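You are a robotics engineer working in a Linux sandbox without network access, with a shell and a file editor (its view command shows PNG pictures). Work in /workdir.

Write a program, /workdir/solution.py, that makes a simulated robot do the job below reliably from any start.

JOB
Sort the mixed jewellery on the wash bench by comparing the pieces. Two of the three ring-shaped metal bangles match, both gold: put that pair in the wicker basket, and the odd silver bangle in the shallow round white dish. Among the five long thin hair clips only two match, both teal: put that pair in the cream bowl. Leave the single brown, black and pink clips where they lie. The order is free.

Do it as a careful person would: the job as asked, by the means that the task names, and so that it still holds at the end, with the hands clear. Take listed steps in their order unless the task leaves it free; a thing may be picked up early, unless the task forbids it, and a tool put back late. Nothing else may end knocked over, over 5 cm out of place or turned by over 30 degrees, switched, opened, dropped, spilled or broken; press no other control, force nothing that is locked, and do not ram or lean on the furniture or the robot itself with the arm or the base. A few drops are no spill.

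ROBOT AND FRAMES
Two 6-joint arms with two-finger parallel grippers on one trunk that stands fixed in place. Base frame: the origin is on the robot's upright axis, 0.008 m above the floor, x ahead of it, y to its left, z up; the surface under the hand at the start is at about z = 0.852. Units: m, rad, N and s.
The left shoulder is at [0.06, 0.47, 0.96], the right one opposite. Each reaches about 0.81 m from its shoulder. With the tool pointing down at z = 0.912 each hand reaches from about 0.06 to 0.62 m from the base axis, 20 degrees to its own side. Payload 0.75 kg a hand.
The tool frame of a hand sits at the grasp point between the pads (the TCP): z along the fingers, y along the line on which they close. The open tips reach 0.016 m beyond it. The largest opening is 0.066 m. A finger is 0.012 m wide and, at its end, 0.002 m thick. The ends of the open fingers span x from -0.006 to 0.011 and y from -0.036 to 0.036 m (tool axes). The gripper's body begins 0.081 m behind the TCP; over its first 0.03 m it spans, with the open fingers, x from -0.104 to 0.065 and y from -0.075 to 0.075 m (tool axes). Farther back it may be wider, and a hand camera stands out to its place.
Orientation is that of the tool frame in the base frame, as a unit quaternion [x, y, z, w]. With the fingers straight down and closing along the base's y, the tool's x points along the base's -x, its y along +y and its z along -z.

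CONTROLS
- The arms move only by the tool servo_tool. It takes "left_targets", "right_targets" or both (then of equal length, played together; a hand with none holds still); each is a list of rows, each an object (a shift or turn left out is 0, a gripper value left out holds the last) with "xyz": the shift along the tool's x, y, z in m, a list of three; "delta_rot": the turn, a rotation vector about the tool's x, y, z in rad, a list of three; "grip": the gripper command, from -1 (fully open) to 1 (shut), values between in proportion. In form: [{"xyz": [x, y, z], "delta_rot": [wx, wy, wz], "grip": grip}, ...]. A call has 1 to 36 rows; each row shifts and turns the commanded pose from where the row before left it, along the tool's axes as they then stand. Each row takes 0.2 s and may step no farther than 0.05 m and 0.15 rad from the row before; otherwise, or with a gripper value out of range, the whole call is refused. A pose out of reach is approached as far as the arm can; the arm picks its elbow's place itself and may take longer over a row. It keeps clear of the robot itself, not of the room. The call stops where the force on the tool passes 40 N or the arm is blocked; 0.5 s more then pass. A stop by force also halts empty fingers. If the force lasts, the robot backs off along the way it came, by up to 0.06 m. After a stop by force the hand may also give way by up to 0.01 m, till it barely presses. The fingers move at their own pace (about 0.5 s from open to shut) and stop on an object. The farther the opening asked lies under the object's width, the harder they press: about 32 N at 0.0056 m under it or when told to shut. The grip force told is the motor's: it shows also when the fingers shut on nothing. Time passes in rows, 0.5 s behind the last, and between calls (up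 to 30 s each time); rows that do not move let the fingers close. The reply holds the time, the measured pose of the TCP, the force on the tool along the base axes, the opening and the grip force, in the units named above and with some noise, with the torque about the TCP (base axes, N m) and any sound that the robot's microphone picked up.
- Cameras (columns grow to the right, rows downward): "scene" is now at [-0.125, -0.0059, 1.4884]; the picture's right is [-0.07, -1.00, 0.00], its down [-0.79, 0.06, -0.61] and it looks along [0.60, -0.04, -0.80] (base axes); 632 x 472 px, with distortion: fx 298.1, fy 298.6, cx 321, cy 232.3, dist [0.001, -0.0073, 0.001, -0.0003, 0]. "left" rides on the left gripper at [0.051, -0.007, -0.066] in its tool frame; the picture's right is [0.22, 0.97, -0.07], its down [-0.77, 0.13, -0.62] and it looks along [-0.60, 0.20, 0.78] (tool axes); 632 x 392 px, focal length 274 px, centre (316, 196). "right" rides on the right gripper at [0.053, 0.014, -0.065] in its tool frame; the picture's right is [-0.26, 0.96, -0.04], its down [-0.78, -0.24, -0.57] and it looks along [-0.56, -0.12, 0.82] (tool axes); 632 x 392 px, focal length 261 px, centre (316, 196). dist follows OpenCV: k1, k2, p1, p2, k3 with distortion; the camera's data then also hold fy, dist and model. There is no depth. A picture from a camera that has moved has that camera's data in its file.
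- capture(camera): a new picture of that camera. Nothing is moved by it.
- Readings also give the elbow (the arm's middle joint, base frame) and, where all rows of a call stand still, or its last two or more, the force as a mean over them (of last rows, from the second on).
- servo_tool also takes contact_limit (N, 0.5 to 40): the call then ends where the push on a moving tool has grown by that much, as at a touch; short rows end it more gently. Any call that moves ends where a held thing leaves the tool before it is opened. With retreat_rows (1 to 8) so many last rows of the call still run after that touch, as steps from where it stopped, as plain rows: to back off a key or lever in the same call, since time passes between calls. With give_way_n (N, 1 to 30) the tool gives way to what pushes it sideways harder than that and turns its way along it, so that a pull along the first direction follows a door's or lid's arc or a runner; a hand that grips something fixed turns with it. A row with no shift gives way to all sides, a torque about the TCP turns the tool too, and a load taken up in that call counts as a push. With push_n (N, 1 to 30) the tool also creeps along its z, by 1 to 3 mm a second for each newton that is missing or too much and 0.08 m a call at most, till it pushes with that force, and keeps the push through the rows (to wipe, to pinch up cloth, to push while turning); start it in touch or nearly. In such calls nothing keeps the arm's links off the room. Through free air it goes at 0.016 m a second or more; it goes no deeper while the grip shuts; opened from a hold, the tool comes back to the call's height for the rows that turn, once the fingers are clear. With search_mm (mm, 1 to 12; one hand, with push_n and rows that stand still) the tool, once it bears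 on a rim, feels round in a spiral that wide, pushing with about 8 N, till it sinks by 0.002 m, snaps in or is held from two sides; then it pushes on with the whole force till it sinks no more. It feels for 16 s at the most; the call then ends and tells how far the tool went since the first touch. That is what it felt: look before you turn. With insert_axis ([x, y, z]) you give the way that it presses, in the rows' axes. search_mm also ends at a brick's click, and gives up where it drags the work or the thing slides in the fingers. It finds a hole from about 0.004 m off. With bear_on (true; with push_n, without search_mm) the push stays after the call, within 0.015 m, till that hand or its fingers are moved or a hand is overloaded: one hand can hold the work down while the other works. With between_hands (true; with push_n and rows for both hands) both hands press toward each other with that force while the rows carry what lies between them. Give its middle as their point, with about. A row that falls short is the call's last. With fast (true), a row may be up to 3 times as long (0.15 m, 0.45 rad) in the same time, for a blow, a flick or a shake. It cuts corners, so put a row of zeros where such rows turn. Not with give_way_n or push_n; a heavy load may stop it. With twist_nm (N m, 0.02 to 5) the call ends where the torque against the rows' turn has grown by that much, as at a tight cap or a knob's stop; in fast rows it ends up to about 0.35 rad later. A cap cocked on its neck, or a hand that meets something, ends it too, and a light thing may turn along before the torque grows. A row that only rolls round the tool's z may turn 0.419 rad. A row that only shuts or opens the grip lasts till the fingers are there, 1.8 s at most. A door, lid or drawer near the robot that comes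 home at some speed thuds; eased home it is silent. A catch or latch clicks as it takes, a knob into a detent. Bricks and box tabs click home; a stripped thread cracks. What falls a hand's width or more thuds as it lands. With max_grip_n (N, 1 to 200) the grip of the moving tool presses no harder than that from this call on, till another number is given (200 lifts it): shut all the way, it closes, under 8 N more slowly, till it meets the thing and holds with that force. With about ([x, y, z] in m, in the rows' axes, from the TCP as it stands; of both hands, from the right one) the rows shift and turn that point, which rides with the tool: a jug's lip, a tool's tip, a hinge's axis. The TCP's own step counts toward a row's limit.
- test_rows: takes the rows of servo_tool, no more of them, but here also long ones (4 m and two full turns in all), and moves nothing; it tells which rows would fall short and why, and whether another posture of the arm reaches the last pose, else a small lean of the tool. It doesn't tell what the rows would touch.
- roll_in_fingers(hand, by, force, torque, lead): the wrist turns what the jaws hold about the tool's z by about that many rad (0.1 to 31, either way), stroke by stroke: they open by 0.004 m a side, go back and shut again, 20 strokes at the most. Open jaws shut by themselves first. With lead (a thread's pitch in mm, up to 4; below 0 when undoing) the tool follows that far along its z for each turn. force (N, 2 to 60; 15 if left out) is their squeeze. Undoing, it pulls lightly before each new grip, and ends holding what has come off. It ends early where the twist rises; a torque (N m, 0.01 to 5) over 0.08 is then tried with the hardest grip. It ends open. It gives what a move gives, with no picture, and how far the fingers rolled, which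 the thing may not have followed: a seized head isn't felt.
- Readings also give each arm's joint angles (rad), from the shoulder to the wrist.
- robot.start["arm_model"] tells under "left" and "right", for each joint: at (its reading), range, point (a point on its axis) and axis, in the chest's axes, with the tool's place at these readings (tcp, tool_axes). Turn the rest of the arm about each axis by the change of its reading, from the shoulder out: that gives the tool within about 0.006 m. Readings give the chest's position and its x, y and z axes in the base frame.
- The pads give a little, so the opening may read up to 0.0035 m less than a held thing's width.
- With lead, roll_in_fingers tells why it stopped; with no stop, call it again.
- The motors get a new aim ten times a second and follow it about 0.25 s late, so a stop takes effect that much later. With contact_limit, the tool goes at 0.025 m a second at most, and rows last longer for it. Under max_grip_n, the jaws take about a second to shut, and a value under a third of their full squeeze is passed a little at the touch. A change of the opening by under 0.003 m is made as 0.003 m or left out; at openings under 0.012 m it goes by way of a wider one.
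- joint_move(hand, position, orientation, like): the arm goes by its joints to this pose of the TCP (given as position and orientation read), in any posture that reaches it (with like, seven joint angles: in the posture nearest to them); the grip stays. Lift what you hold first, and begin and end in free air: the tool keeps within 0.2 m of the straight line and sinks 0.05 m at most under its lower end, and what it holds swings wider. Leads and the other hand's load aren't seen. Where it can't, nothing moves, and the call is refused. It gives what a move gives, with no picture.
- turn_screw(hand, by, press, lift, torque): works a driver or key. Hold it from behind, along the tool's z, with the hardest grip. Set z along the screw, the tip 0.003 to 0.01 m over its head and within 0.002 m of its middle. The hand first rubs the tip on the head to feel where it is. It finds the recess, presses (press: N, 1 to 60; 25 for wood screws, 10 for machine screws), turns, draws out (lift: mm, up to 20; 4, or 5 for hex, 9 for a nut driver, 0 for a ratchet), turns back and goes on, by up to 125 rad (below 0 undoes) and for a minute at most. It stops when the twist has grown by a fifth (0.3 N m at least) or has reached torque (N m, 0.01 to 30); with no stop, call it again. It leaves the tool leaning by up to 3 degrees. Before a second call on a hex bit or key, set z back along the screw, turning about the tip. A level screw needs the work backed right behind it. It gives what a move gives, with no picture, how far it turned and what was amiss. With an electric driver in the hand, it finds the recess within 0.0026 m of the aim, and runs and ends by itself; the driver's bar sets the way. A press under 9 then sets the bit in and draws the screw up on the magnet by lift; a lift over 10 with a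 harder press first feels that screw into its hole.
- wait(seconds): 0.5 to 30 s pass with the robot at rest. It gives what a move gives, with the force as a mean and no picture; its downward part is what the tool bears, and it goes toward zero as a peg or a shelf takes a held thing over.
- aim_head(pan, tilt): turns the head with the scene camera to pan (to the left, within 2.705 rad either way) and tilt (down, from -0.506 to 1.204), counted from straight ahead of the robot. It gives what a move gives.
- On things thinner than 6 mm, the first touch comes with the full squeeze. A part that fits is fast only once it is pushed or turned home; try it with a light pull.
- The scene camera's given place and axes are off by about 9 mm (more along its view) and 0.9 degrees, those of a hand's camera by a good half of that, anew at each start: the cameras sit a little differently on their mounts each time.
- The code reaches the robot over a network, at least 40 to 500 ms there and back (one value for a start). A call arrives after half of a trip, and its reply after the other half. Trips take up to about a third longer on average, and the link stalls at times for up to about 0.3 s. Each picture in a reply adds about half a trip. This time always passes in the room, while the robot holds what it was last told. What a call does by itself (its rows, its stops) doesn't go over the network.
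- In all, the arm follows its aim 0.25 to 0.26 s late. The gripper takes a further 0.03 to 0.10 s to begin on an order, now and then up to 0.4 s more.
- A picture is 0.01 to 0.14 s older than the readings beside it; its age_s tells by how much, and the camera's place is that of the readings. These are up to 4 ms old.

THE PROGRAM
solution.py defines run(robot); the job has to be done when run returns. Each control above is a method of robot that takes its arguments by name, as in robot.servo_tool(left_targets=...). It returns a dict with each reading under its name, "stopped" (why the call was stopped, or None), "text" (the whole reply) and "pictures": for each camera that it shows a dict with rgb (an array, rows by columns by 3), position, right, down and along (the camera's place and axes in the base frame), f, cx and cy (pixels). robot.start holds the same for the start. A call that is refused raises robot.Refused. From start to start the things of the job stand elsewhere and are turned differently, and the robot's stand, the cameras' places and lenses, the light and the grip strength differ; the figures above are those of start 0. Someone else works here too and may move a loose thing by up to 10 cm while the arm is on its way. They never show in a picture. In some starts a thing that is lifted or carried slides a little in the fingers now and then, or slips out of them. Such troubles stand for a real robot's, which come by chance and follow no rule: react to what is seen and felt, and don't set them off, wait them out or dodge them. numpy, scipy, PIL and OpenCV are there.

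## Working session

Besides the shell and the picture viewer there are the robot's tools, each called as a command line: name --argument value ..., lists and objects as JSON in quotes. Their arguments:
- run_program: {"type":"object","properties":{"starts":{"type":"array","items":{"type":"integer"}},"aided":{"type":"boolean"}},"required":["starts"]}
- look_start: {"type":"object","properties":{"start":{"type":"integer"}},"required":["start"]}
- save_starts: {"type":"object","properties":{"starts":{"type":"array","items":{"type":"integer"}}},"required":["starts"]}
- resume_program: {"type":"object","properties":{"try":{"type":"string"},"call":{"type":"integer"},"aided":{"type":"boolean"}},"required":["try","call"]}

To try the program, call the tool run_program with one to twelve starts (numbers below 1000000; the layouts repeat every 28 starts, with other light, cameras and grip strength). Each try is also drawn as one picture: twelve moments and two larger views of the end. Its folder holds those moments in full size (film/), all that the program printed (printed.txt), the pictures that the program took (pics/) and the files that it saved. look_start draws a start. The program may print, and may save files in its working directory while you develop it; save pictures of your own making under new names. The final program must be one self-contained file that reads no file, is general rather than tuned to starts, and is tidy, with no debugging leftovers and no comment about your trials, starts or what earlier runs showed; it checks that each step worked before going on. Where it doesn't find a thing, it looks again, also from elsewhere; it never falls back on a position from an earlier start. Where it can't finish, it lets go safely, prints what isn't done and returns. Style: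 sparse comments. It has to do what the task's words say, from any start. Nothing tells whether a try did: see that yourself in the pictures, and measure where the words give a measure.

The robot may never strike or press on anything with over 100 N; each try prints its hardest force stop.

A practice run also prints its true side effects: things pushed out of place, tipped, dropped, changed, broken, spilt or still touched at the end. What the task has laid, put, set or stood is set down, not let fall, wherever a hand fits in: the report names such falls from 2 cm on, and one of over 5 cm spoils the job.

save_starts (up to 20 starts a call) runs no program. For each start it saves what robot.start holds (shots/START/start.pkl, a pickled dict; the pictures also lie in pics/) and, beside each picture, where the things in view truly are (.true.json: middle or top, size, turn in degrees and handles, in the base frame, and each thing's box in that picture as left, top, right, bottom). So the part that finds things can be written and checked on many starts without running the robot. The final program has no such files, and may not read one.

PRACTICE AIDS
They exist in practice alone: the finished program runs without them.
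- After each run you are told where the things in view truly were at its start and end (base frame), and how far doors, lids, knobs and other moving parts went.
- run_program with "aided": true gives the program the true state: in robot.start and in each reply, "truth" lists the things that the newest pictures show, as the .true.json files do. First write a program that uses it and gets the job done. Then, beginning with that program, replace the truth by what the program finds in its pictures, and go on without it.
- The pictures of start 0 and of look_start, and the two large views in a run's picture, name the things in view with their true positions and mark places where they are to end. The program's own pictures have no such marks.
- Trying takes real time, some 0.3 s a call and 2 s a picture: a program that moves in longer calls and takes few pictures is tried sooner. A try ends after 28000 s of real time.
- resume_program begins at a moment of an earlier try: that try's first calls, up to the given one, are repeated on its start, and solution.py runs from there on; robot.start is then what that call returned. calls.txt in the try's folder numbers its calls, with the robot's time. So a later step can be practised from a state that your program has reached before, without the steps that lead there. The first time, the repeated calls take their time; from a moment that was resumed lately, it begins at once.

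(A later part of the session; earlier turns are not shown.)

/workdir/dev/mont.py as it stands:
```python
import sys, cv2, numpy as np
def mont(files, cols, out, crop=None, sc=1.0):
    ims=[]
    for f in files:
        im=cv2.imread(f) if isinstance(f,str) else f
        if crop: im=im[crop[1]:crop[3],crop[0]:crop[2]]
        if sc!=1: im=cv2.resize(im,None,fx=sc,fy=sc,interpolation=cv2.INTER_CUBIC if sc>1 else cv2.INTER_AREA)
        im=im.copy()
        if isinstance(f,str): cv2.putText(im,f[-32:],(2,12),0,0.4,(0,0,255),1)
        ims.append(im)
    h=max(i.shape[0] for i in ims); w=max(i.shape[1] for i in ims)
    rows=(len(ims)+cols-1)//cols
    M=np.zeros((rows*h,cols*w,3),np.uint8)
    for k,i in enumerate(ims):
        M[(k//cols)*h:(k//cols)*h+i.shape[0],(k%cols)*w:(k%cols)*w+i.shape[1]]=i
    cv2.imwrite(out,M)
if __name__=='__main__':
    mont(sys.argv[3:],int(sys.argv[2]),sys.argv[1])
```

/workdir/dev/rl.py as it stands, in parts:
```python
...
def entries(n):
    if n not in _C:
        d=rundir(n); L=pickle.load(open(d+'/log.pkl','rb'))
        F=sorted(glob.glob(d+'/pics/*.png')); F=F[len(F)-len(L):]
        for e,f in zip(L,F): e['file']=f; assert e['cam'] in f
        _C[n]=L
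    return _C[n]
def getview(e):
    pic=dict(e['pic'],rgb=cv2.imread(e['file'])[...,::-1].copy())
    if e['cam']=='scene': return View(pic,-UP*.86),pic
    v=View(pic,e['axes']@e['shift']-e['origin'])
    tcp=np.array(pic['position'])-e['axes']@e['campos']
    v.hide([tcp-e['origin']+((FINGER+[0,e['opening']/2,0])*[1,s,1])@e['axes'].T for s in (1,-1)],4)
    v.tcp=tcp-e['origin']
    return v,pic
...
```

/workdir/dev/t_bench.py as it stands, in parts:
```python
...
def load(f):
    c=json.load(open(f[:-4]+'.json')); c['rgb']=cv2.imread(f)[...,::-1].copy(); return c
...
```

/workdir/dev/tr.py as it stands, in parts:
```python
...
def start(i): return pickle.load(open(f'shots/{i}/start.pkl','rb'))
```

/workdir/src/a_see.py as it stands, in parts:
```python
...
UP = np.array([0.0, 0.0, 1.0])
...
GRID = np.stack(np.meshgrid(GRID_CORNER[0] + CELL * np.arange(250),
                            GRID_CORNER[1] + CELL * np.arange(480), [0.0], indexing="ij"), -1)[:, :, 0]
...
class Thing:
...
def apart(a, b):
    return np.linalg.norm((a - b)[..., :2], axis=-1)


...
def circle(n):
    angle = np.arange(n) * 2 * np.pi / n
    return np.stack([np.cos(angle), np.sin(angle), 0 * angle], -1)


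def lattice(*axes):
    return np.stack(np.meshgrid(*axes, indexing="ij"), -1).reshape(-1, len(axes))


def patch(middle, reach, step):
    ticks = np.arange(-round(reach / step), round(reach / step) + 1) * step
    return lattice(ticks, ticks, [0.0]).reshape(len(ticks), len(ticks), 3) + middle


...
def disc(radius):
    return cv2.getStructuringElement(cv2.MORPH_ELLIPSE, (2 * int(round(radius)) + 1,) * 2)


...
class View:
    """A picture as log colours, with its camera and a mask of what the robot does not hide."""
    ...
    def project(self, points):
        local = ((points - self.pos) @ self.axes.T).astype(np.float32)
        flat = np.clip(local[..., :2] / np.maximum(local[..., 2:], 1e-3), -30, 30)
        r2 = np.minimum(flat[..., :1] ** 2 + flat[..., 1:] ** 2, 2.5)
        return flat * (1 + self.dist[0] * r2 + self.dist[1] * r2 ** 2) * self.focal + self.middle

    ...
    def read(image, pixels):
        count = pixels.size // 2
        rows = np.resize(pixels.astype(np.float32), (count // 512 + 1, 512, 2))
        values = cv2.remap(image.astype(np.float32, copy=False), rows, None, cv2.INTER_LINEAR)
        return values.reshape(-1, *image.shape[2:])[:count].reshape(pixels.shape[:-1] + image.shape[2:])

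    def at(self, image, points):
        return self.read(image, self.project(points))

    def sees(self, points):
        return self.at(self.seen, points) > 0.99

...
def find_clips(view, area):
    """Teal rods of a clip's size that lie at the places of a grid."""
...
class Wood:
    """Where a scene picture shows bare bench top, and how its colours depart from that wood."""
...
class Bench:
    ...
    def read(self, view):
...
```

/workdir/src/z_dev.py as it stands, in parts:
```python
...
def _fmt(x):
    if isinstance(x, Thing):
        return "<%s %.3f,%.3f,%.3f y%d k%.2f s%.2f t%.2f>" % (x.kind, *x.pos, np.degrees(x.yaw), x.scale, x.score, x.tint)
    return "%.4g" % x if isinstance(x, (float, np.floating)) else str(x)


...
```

View /workdir/dev/m1.png

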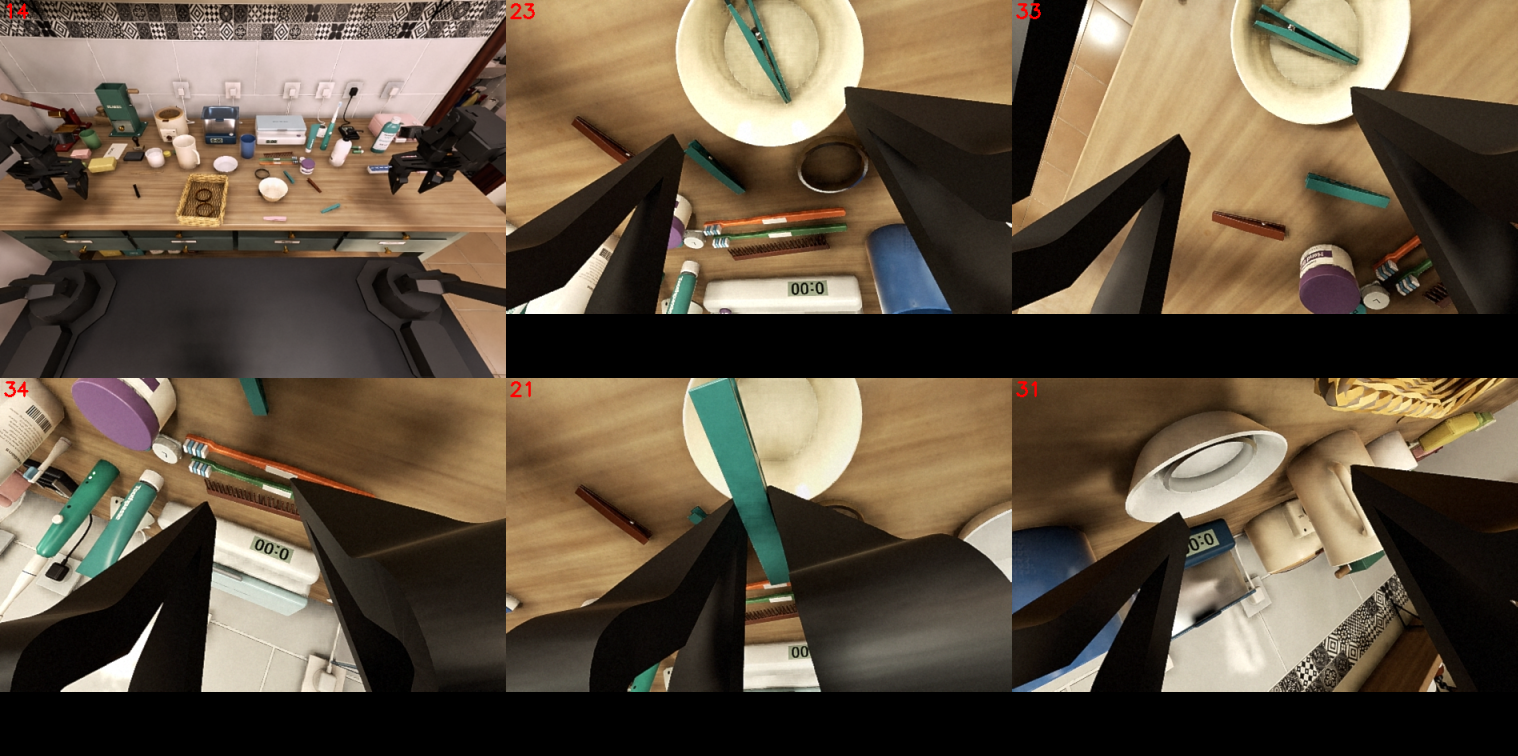

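View /workdir/dev/m0.png

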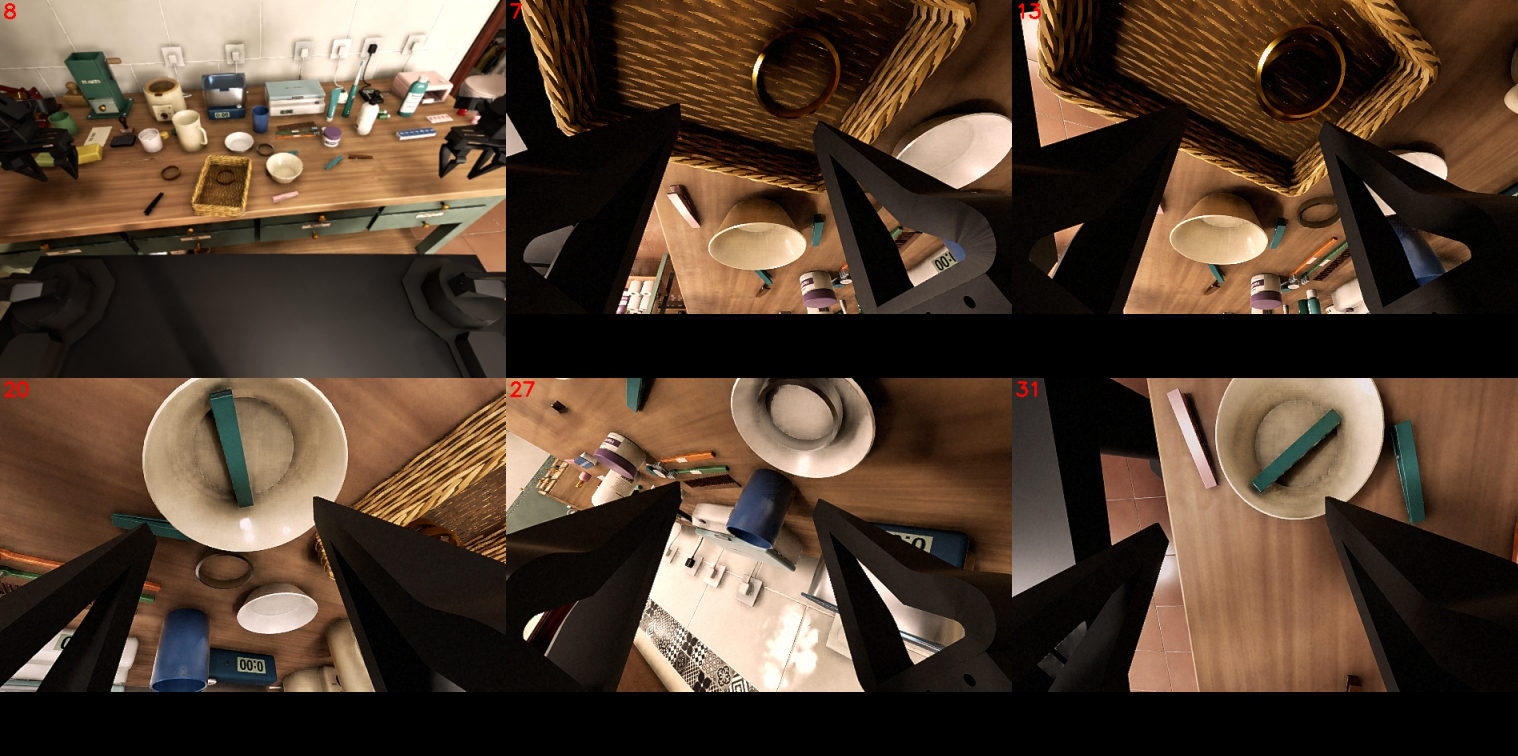

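```bash
cd /workdir && sed -n 312,334p src/a_see.py && cat > dev/t_c.py <<'E'
from rl import *
L=entries(sys.argv[1]); e=L[int(sys.argv[2])]
v,pic=getview(e)
print([sol._fmt(c) for c in find_clips(v,GRID)])
ims=[]
for t in e['truth']:
    if t['name']=='hair clip':
        p=v.project(np.array(t['centre'])-UP*.86).astype(int)
        crop=pic['rgb'][p[1]-20:p[1]+20,p[0]-20:p[0]+20,::-1]
        m=v.teal[p[1]-20:p[1]+20,p[0]-20:p[0]+20]
        ims+= [cv2.resize(np.hstack([crop,np.dstack([m*255]*3).astype(np.uint8)]),None,fx=8,fy=8,interpolation=0)]
        d=(v.log[...,1]-v.log[...,0])[p[1]-10:p[1]+10,p[0]-10:p[0]+10]; i=np.unravel_index(d.argmax(),d.shape)
        print(t['centre'],d.max(),v.cool[p[1]-10:p[1]+10,p[0]-10:p[0]+10][i], np.median(d), np.median(v.cool[p[1]-10:p[1]+10,p[0]-10:p[0]+10]))
mont(ims,2,'dev/m0.png')
E
python3 dev/t_c.py 9:17 14
```

```text
def find_clips(view, area):
    """Teal rods of a clip's size that lie at the places of a grid."""
    lift, step = UP * CLIP_HEIGHT / 2, 0.0015
    teal = view.teal * view.seen
    labels, _ = ndimage.label(view.at(teal, area + lift) > 0.5)
    sizes = np.bincount(labels.ravel()) * (area[1, 0, 0] - area[0, 0, 0]) ** 2
    clips = []
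    for label in 1 + np.flatnonzero((sizes[1:] > 2e-4) & (sizes[1:] < 6e-3)):
        middle = area[labels == label].mean(0)
        points = patch(middle, 0.11, step)
        value = view.at(2 * teal - view.seen * ~view.glare, points + lift)
        for _ in range(2):
            for clip in clips:
                value[on_clip(clip, points, 0.003) & (value > 0)] = 0
            half = (CLIP_LENGTH / 2, 0.007)
            _, _, yaw = best_box(value, step, half, 0.012, np.radians(np.arange(0, 180, 6)))
            score, offset, yaw = best_box(value, step, half, 0.012, yaw + np.radians(np.arange(-4, 5)))
            clip = Thing("teal", middle + offset, yaw, score=score)
            if score < 0.3 or value[on_clip(clip, points, 0)].mean() < 0.25:
                break
            centre_clip(clip, points, value)
            clip.tint = float(np.median(view.at(view.blue - view.log[..., 1], points[on_clip(clip, points, 0) & (value > 0)] + lift)))
            clips.append(clip)
['<teal 0.358,-0.347,0.000 y114 k1.00 s0.64 t-0.06>', '<teal 0.779,-0.360,0.000 y162 k1.00 s0.60 t-0.05>', '<teal 0.767,-0.432,0.000 y156 k1.00 s0.60 t-0.13>', '<teal 0.838,-0.464,0.000 y162 k1.00 s0.48 t-0.11>', '<teal 0.859,-0.403,0.000 y155 k1.00 s0.41 t-0.04>']
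[0.535, -0.23, 0.863] 0.38213205 0.33431578 -0.24108076 -0.5212569
[0.357, -0.359, 0.863] 0.3785143 0.33881187 -0.19100451 -0.44482946
[0.481, -0.328, 0.863] -0.1981492 -0.4742942 -0.2559712 -0.5669272
[0.313, -0.14, 0.863] -0.1521964 -0.3289156 -0.21826482 -0.42459273
```

View /workdir/dev/m0.png

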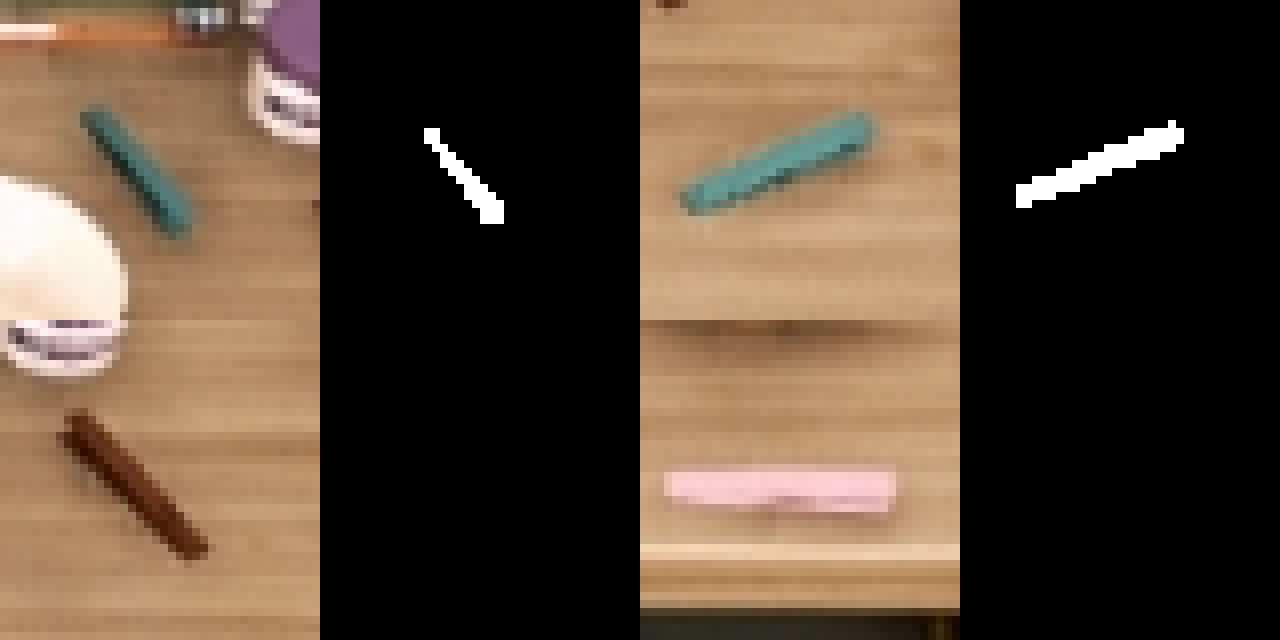

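```bash
cd /workdir && cat > dev/t_edge.py <<'E'
from rl import *
import os
for s in sorted(map(int,os.listdir('shots'))):
    st=pickle.load(open(f'shots/{s}/start.pkl','rb'))
    v=View(st['pictures']['scene'],-UP*.86); w=Wood(v)
    T=json.load(open(glob.glob(f'shots/{s}/pics/*scene*.true.json')[0]))
    T=T if isinstance(T,list) else T.get('things',T)
    P=[t for t in T if t['name'] in('hair clip','bangle') and 'centre' in t]
    p=min(P,key=lambda t:t['centre'][0]-(0.03 if t['name']=='bangle' else 0))
    print(s,[round(GRID[w.top[:,j].argmax(),0,0],3) for j in (120,240,360)],p['name'],p['centre'],p['yaw'])
L=entries('9:1'); e=L[16]; v,pic=getview(e)
im=pic['rgb'][...,::-1].copy()
for x,c in ((0.23,(0,0,255)),(0.24,(0,255,0)),(0.25,(255,0,0))):
    for p in v.project(lattice([x],np.arange(-.4,0,.01),[0.857])-e['origin']): cv2.circle(im,(int(p[0]),int(p[1])),1,c,-1)
v,pic=getview(L[14]); w=Wood(v); print([round(GRID[w.top[:,j].argmax(),0,0],3) for j in (120,140,240,360)], e['origin'])
cv2.imwrite('dev/m0.png',im)
E
python3 dev/t_edge.py
```

```text
0 [np.float64(0.187), np.float64(0.208), np.float64(0.229)] hair clip [0.241, -0.313, 0.854] 177.0
1 [np.float64(0.241), np.float64(0.25), np.float64(0.259)] hair clip [0.257, -0.292, 0.859] -80.0
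2 [np.float64(0.202), np.float64(0.229), np.float64(0.256)] hair clip [0.267, -0.47, 0.862] 86.0
3 [np.float64(0.214), np.float64(0.217), np.float64(0.22)] bangle [0.297, 0.365, 0.868] 86.0
4 [np.float64(0.223), np.float64(0.235), np.float64(0.244)] hair clip [0.259, -0.181, 0.866] 90.0
5 [np.float64(0.274), np.float64(0.244), np.float64(0.211)] bangle [0.313, 0.188, 0.856] -133.0
6 [np.float64(0.229), np.float64(0.229), np.float64(0.229)] bangle [0.293, 0.272, 0.864] -108.0
7 [np.float64(0.184), np.float64(0.178), np.float64(0.172)] bangle [0.264, 0.199, 0.866] -168.0
8 [np.float64(0.244), np.float64(0.229), np.float64(0.217)] hair clip [0.26, -0.15, 0.862] 79.0
9 [np.float64(0.235), np.float64(0.286), np.float64(0.337)] hair clip [0.297, -0.089, 0.862] 84.0
10 [np.float64(0.31), np.float64(0.286), np.float64(0.265)] bangle [0.319, 0.266, 0.873] -38.0
11 [np.float64(0.262), np.float64(0.241), np.float64(0.22)] bangle [0.297, 0.27, 0.867] -134.0
12 [np.float64(0.214), np.float64(0.22), np.float64(0.223)] hair clip [0.23, -0.195, 0.858] -91.0
13 [np.float64(0.256), np.float64(0.298), np.float64(0.34)] hair clip [0.299, -0.295, 0.87] 145.0
14 [np.float64(0.235), np.float64(0.274), np.float64(0.313)] hair clip [0.283, -0.206, 0.871] 91.0
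15 [np.float64(0.349), np.float64(0.307), np.float64(0.268)] bangle [0.32, 0.267, 0.862] 101.0
16 [np.float64(0.292), np.float64(0.259), np.float64(0.223)] bangle [0.282, 0.358, 0.875] -89.0
17 [np.float64(0.28), np.float64(0.28), np.float64(0.283)] hair clip [0.313, -0.14, 0.863] 86.0
18 [np.float64(0.223), np.float64(0.253), np.float64(0.286)] hair clip [0.27, -0.249, 0.857] -5.0
19 [np.float64(0.268), np.float64(0.301), np.float64(0.331)] hair clip [0.323, -0.205, 0.869] -110.0
20 [np.float64(0.268), np.float64(0.244), np.float64(0.223)] bangle [0.316, 0.337, 0.86] 138.0
21 [np.float64(0.211), np.float64(0.229), np.float64(0.244)] hair clip [0.266, -0.079, 0.857] 98.0
22 [np.float64(0.274), np.float64(0.295), np.float64(0.316)] hair clip [0.29, -0.264, 0.863] 54.0
23 [np.float64(0.217), np.float64(0.226), np.float64(0.232)] hair clip [0.254, -0.253, 0.86] 89.0
24 [np.float64(0.235), np.float64(0.238), np.float64(0.241)] bangle [0.309, 0.351, 0.866] 162.0
25 [np.float64(0.253), np.float64(0.277), np.float64(0.304)] hair clip [0.293, -0.293, 0.862] 76.0
26 [np.float64(0.232), np.float64(0.277), np.float64(0.331)] hair clip [0.313, 0.014, 0.862] 118.0
27 [np.float64(0.202), np.float64(0.226), np.float64(0.25)] hair clip [0.249, -0.188, 0.862] -94.0
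[np.float64(0.238), np.float64(0.238), np.float64(0.247), np.float64(0.259)] [-0.0159  0.0069  0.8577]
```

View /workdir/dev/m0.png

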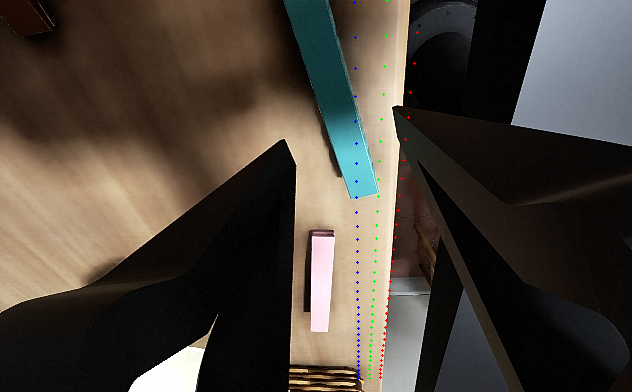

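```bash
cd /workdir && cat > dev/t_press.py <<'E'
import sys,re,numpy as np
for f in sys.argv[1:]:
    L=open(f).read().split('\n')
    for i,l in enumerate(L):
        if ' touch ' in l:
            g=lambda s:[np.array([float(x) for x in re.findall(r'-?\d+\.?\d*',m)]) for m in re.findall(r'\[(.*?)\]',s)[:3]]
            a,b,c=g(L[i-2]),g(L[i-1]),g(L[i+1])
            if len(c)==3: print(f.split('/')[1],l.split()[0],'peak',a[2][2],'eased',b[2][2],'shift',np.round((c[0]-b[0])*1000,1),'F after',c[2],L[i+1].split(']')[-1][:28])
E
python3 dev/t_press.py runs/009_start{1,15,17}/dev.txt
```

```text
009_start1 24.1 peak 21.1 eased 14.8 shift [1.  1.2 0.3] F after [ 2.1  0.7 10.3]  0.0062 elb 2.318 
009_start1 66.9 peak 16.7 eased 13.5 shift [3.  4.4 0.3] F after [ 3.1  1.2 10. ]  0.0035 elb 1.948 
009_start1 114.2 peak 23.8 eased 14.7 shift [-3.5  0.2 -0.1] F after [-0.5 -0.2 -0.6]  0.0175 elb 2.346 stopped in
009_start1 140.0 peak 20.7 eased 16.0 shift [-4.1 -0.4  0. ] F after [1.  0.6 1.6]  0.0113 elb 2.347 stopped in
009_start1 162.1 peak 18.2 eased 12.4 shift [-2.3  1.5 -0.3] F after [ 6.   5.7 13.3]  0.0113 elb 1.487 
009_start1 201.7 peak 10.5 eased 2.5 shift [ 0.3 -0.5 -0.2] F after [5.  4.4 4.7]  0.0035 elb 1.648 
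009_start1 243.2 peak 25.3 eased 13.6 shift [-0.3  0.1  0.1] F after [ 1.4  0.7 13.4]  0.0257 elb 2.34 
009_start1 275.1 peak 20.2 eased 13.0 shift [0.  0.2 0.1] F after [-3.  -2.5 11.7]  0.0285 elb 2.344 
009_start15 25.1 peak 21.9 eased 12.7 shift [1.3 0.8 0.1] F after [ 3.8 -1.6  7.4]  0.0036 elb 2.136 
009_start15 66.8 peak 16.6 eased 13.3 shift [1.1 0.5 0. ] F after [0.4 0.2 5.9]  0.0036 elb 1.733 
009_start15 105.6 peak 12.0 eased 6.9 shift [1.  1.  0.2] F after [-9.  -4.8  5.3]  0.0112 elb 1.389 
009_start15 148.6 peak 10.5 eased 5.4 shift [-0.7  0.   0.1] F after [ 1.4 -1.5  4.8]  0.0036 elb 0.675 
009_start15 207.6 peak 15.4 eased 10.4 shift [ 0.3  0.1 -0.7] F after [7.9 2.4 9.5]  0.0112 elb 1.086 
009_start17 24.6 peak 18.2 eased 14.0 shift [ 3.1  5.2 -0.3] F after [ 1.4  5.6 12.4]  0.0059 elb 2.026 
009_start17 66.9 peak 15.9 eased 10.5 shift [ 0.1 -0.5  0.1] F after [ 4. -1.  6.]  0.0046 elb 1.702 
009_start17 119.6 peak 19.9 eased 11.7 shift [0.2 0.3 0.1] F after [-1.3 -0.8  6.1]  0.0105 elb 2.161 
009_start17 165.0 peak 11.7 eased 6.4 shift [-0.7  1.  -0.5] F after [ 6.1 10.9  7.7]  0.0042 elb 1.223 
```

```bash
cd /workdir && cat > dev/t_area.py <<'E'
from rl import *
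for r in sys.argv[1:]:
    for k,e in enumerate(entries(r)):
        if e['cam']=='scene' or e['hold'] or 'bowl' not in e['vessels']: continue
        b=Thing(**{a:x for a,x in e['vessels']['bowl'].items() if a in Thing.__dataclass_fields__})
        v,pic=getview(e)
        if apart(v.pos,b.pos)>0.12: continue
        P=patch(b.pos+UP*.02,.07,.001); ins=apart(P,b.pos)<.052
        m=(v.at(v.teal*v.seen,P)>.5).astype(np.uint8)
        m2=cv2.morphologyEx(m,cv2.MORPH_CLOSE,disc(7))
        n=[int(t['tilt']) for t in e['truth'] if t['name']=='hair clip' and apart(np.array(t['centre'])-e['origin'],b.pos)<.04]
        print(r,k,n,'vis %.2f'%v.sees(P)[ins].mean(),'area %.2f %.2f'%(m[ins].sum()/1068,m2[ins].sum()/1068))
E
python3 dev/t_area.py 8:1 8:2 8:3 8:6 9:1 9:15 9:17 9:19
```

```text
8:1 29 [18] vis 0.82 area 0.84 0.84
8:1 39 [10, 18] vis 0.74 area 1.76 1.82
8:1 59 [14, 18] vis 0.82 area 1.50 1.53
8:1 60 [14, 18] vis 0.15 area 0.37 0.39
8:1 62 [32] vis 0.03 area 0.23 0.27
8:1 80 [101] vis 0.00 area 0.00 0.00
8:1 120 [101, 18] vis 0.82 area 1.48 1.73
8:1 121 [101, 18] vis 0.52 area 1.08 1.48
8:1 142 [101, 18] vis 0.81 area 1.44 1.69
8:1 143 [101, 18] vis 0.52 area 1.05 1.48
8:2 29 [17] vis 0.99 area 0.94 0.94
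8:2 32 [17] vis 0.27 area 0.00 0.00
8:2 33 [17] vis 0.25 area 0.00 0.00
8:2 37 [15, 13] vis 0.74 area 1.36 1.47
8:2 47 [15, 13] vis 1.00 area 1.73 1.79
8:2 48 [15, 13] vis 0.66 area 1.27 1.40
8:2 54 [15, 13] vis 0.57 area 1.80 1.84
8:3 52 [18] vis 1.00 area 1.10 1.12
8:3 66 [18, 10] vis 1.00 area 2.22 2.34
8:6 28 [18] vis 0.98 area 0.83 0.85
8:6 35 [7, 18] vis 1.00 area 1.98 2.07
8:6 37 [7, 18] vis 0.00 area 0.00 0.00
8:6 38 [7, 18] vis 0.00 area 0.00 0.00
9:1 28 [2] vis 0.75 area 0.82 0.82
9:1 30 [2] vis 0.00 area 0.00 0.00
9:1 31 [2] vis 0.00 area 0.00 0.00
9:1 43 [2] vis 0.89 area 1.25 1.25
9:1 44 [2] vis 0.93 area 0.82 0.83
9:15 20 [20] vis 0.98 area 0.86 0.87
9:15 31 [20] vis 0.98 area 0.90 0.91
9:15 32 [20] vis 0.32 area 0.23 0.23
9:15 33 [20] vis 0.10 area 0.00 0.00
9:15 34 [20] vis 0.10 area 0.00 0.00
9:15 38 [10, 18] vis 0.90 area 1.96 2.01
9:15 44 [10, 18] vis 0.99 area 1.90 1.97
9:15 45 [10, 18] vis 0.95 area 1.71 1.78
9:17 23 [74] vis 0.89 area 0.40 0.62
9:17 25 [74] vis 0.00 area 0.00 0.00
9:17 26 [74] vis 0.00 area 0.00 0.00
9:17 27 [74] vis 0.00 area 0.00 0.00
9:17 31 [75] vis 0.00 area 0.00 0.00
9:17 33 [75] vis 0.87 area 0.59 0.75
9:17 34 [75] vis 0.00 area 0.00 0.00
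9:17 36 [75] vis 0.89 area 0.61 0.75
9:17 37 [75] vis 0.00 area 0.00 0.00
9:17 39 [75] vis 0.91 area 0.59 0.76
9:17 40 [75] vis 0.00 area 0.00 0.00
9:17 42 [75] vis 0.90 area 0.60 0.75
9:17 43 [75] vis 0.00 area 0.00 0.00
9:17 45 [75] vis 0.88 area 0.59 0.76
9:17 46 [75] vis 0.86 area 0.57 0.74
9:19 22 [18] vis 0.95 area 0.87 0.89
9:19 29 [14, 18] vis 1.00 area 2.28 2.38
9:19 32 [14, 18] vis 0.00 area 0.00 0.00
```

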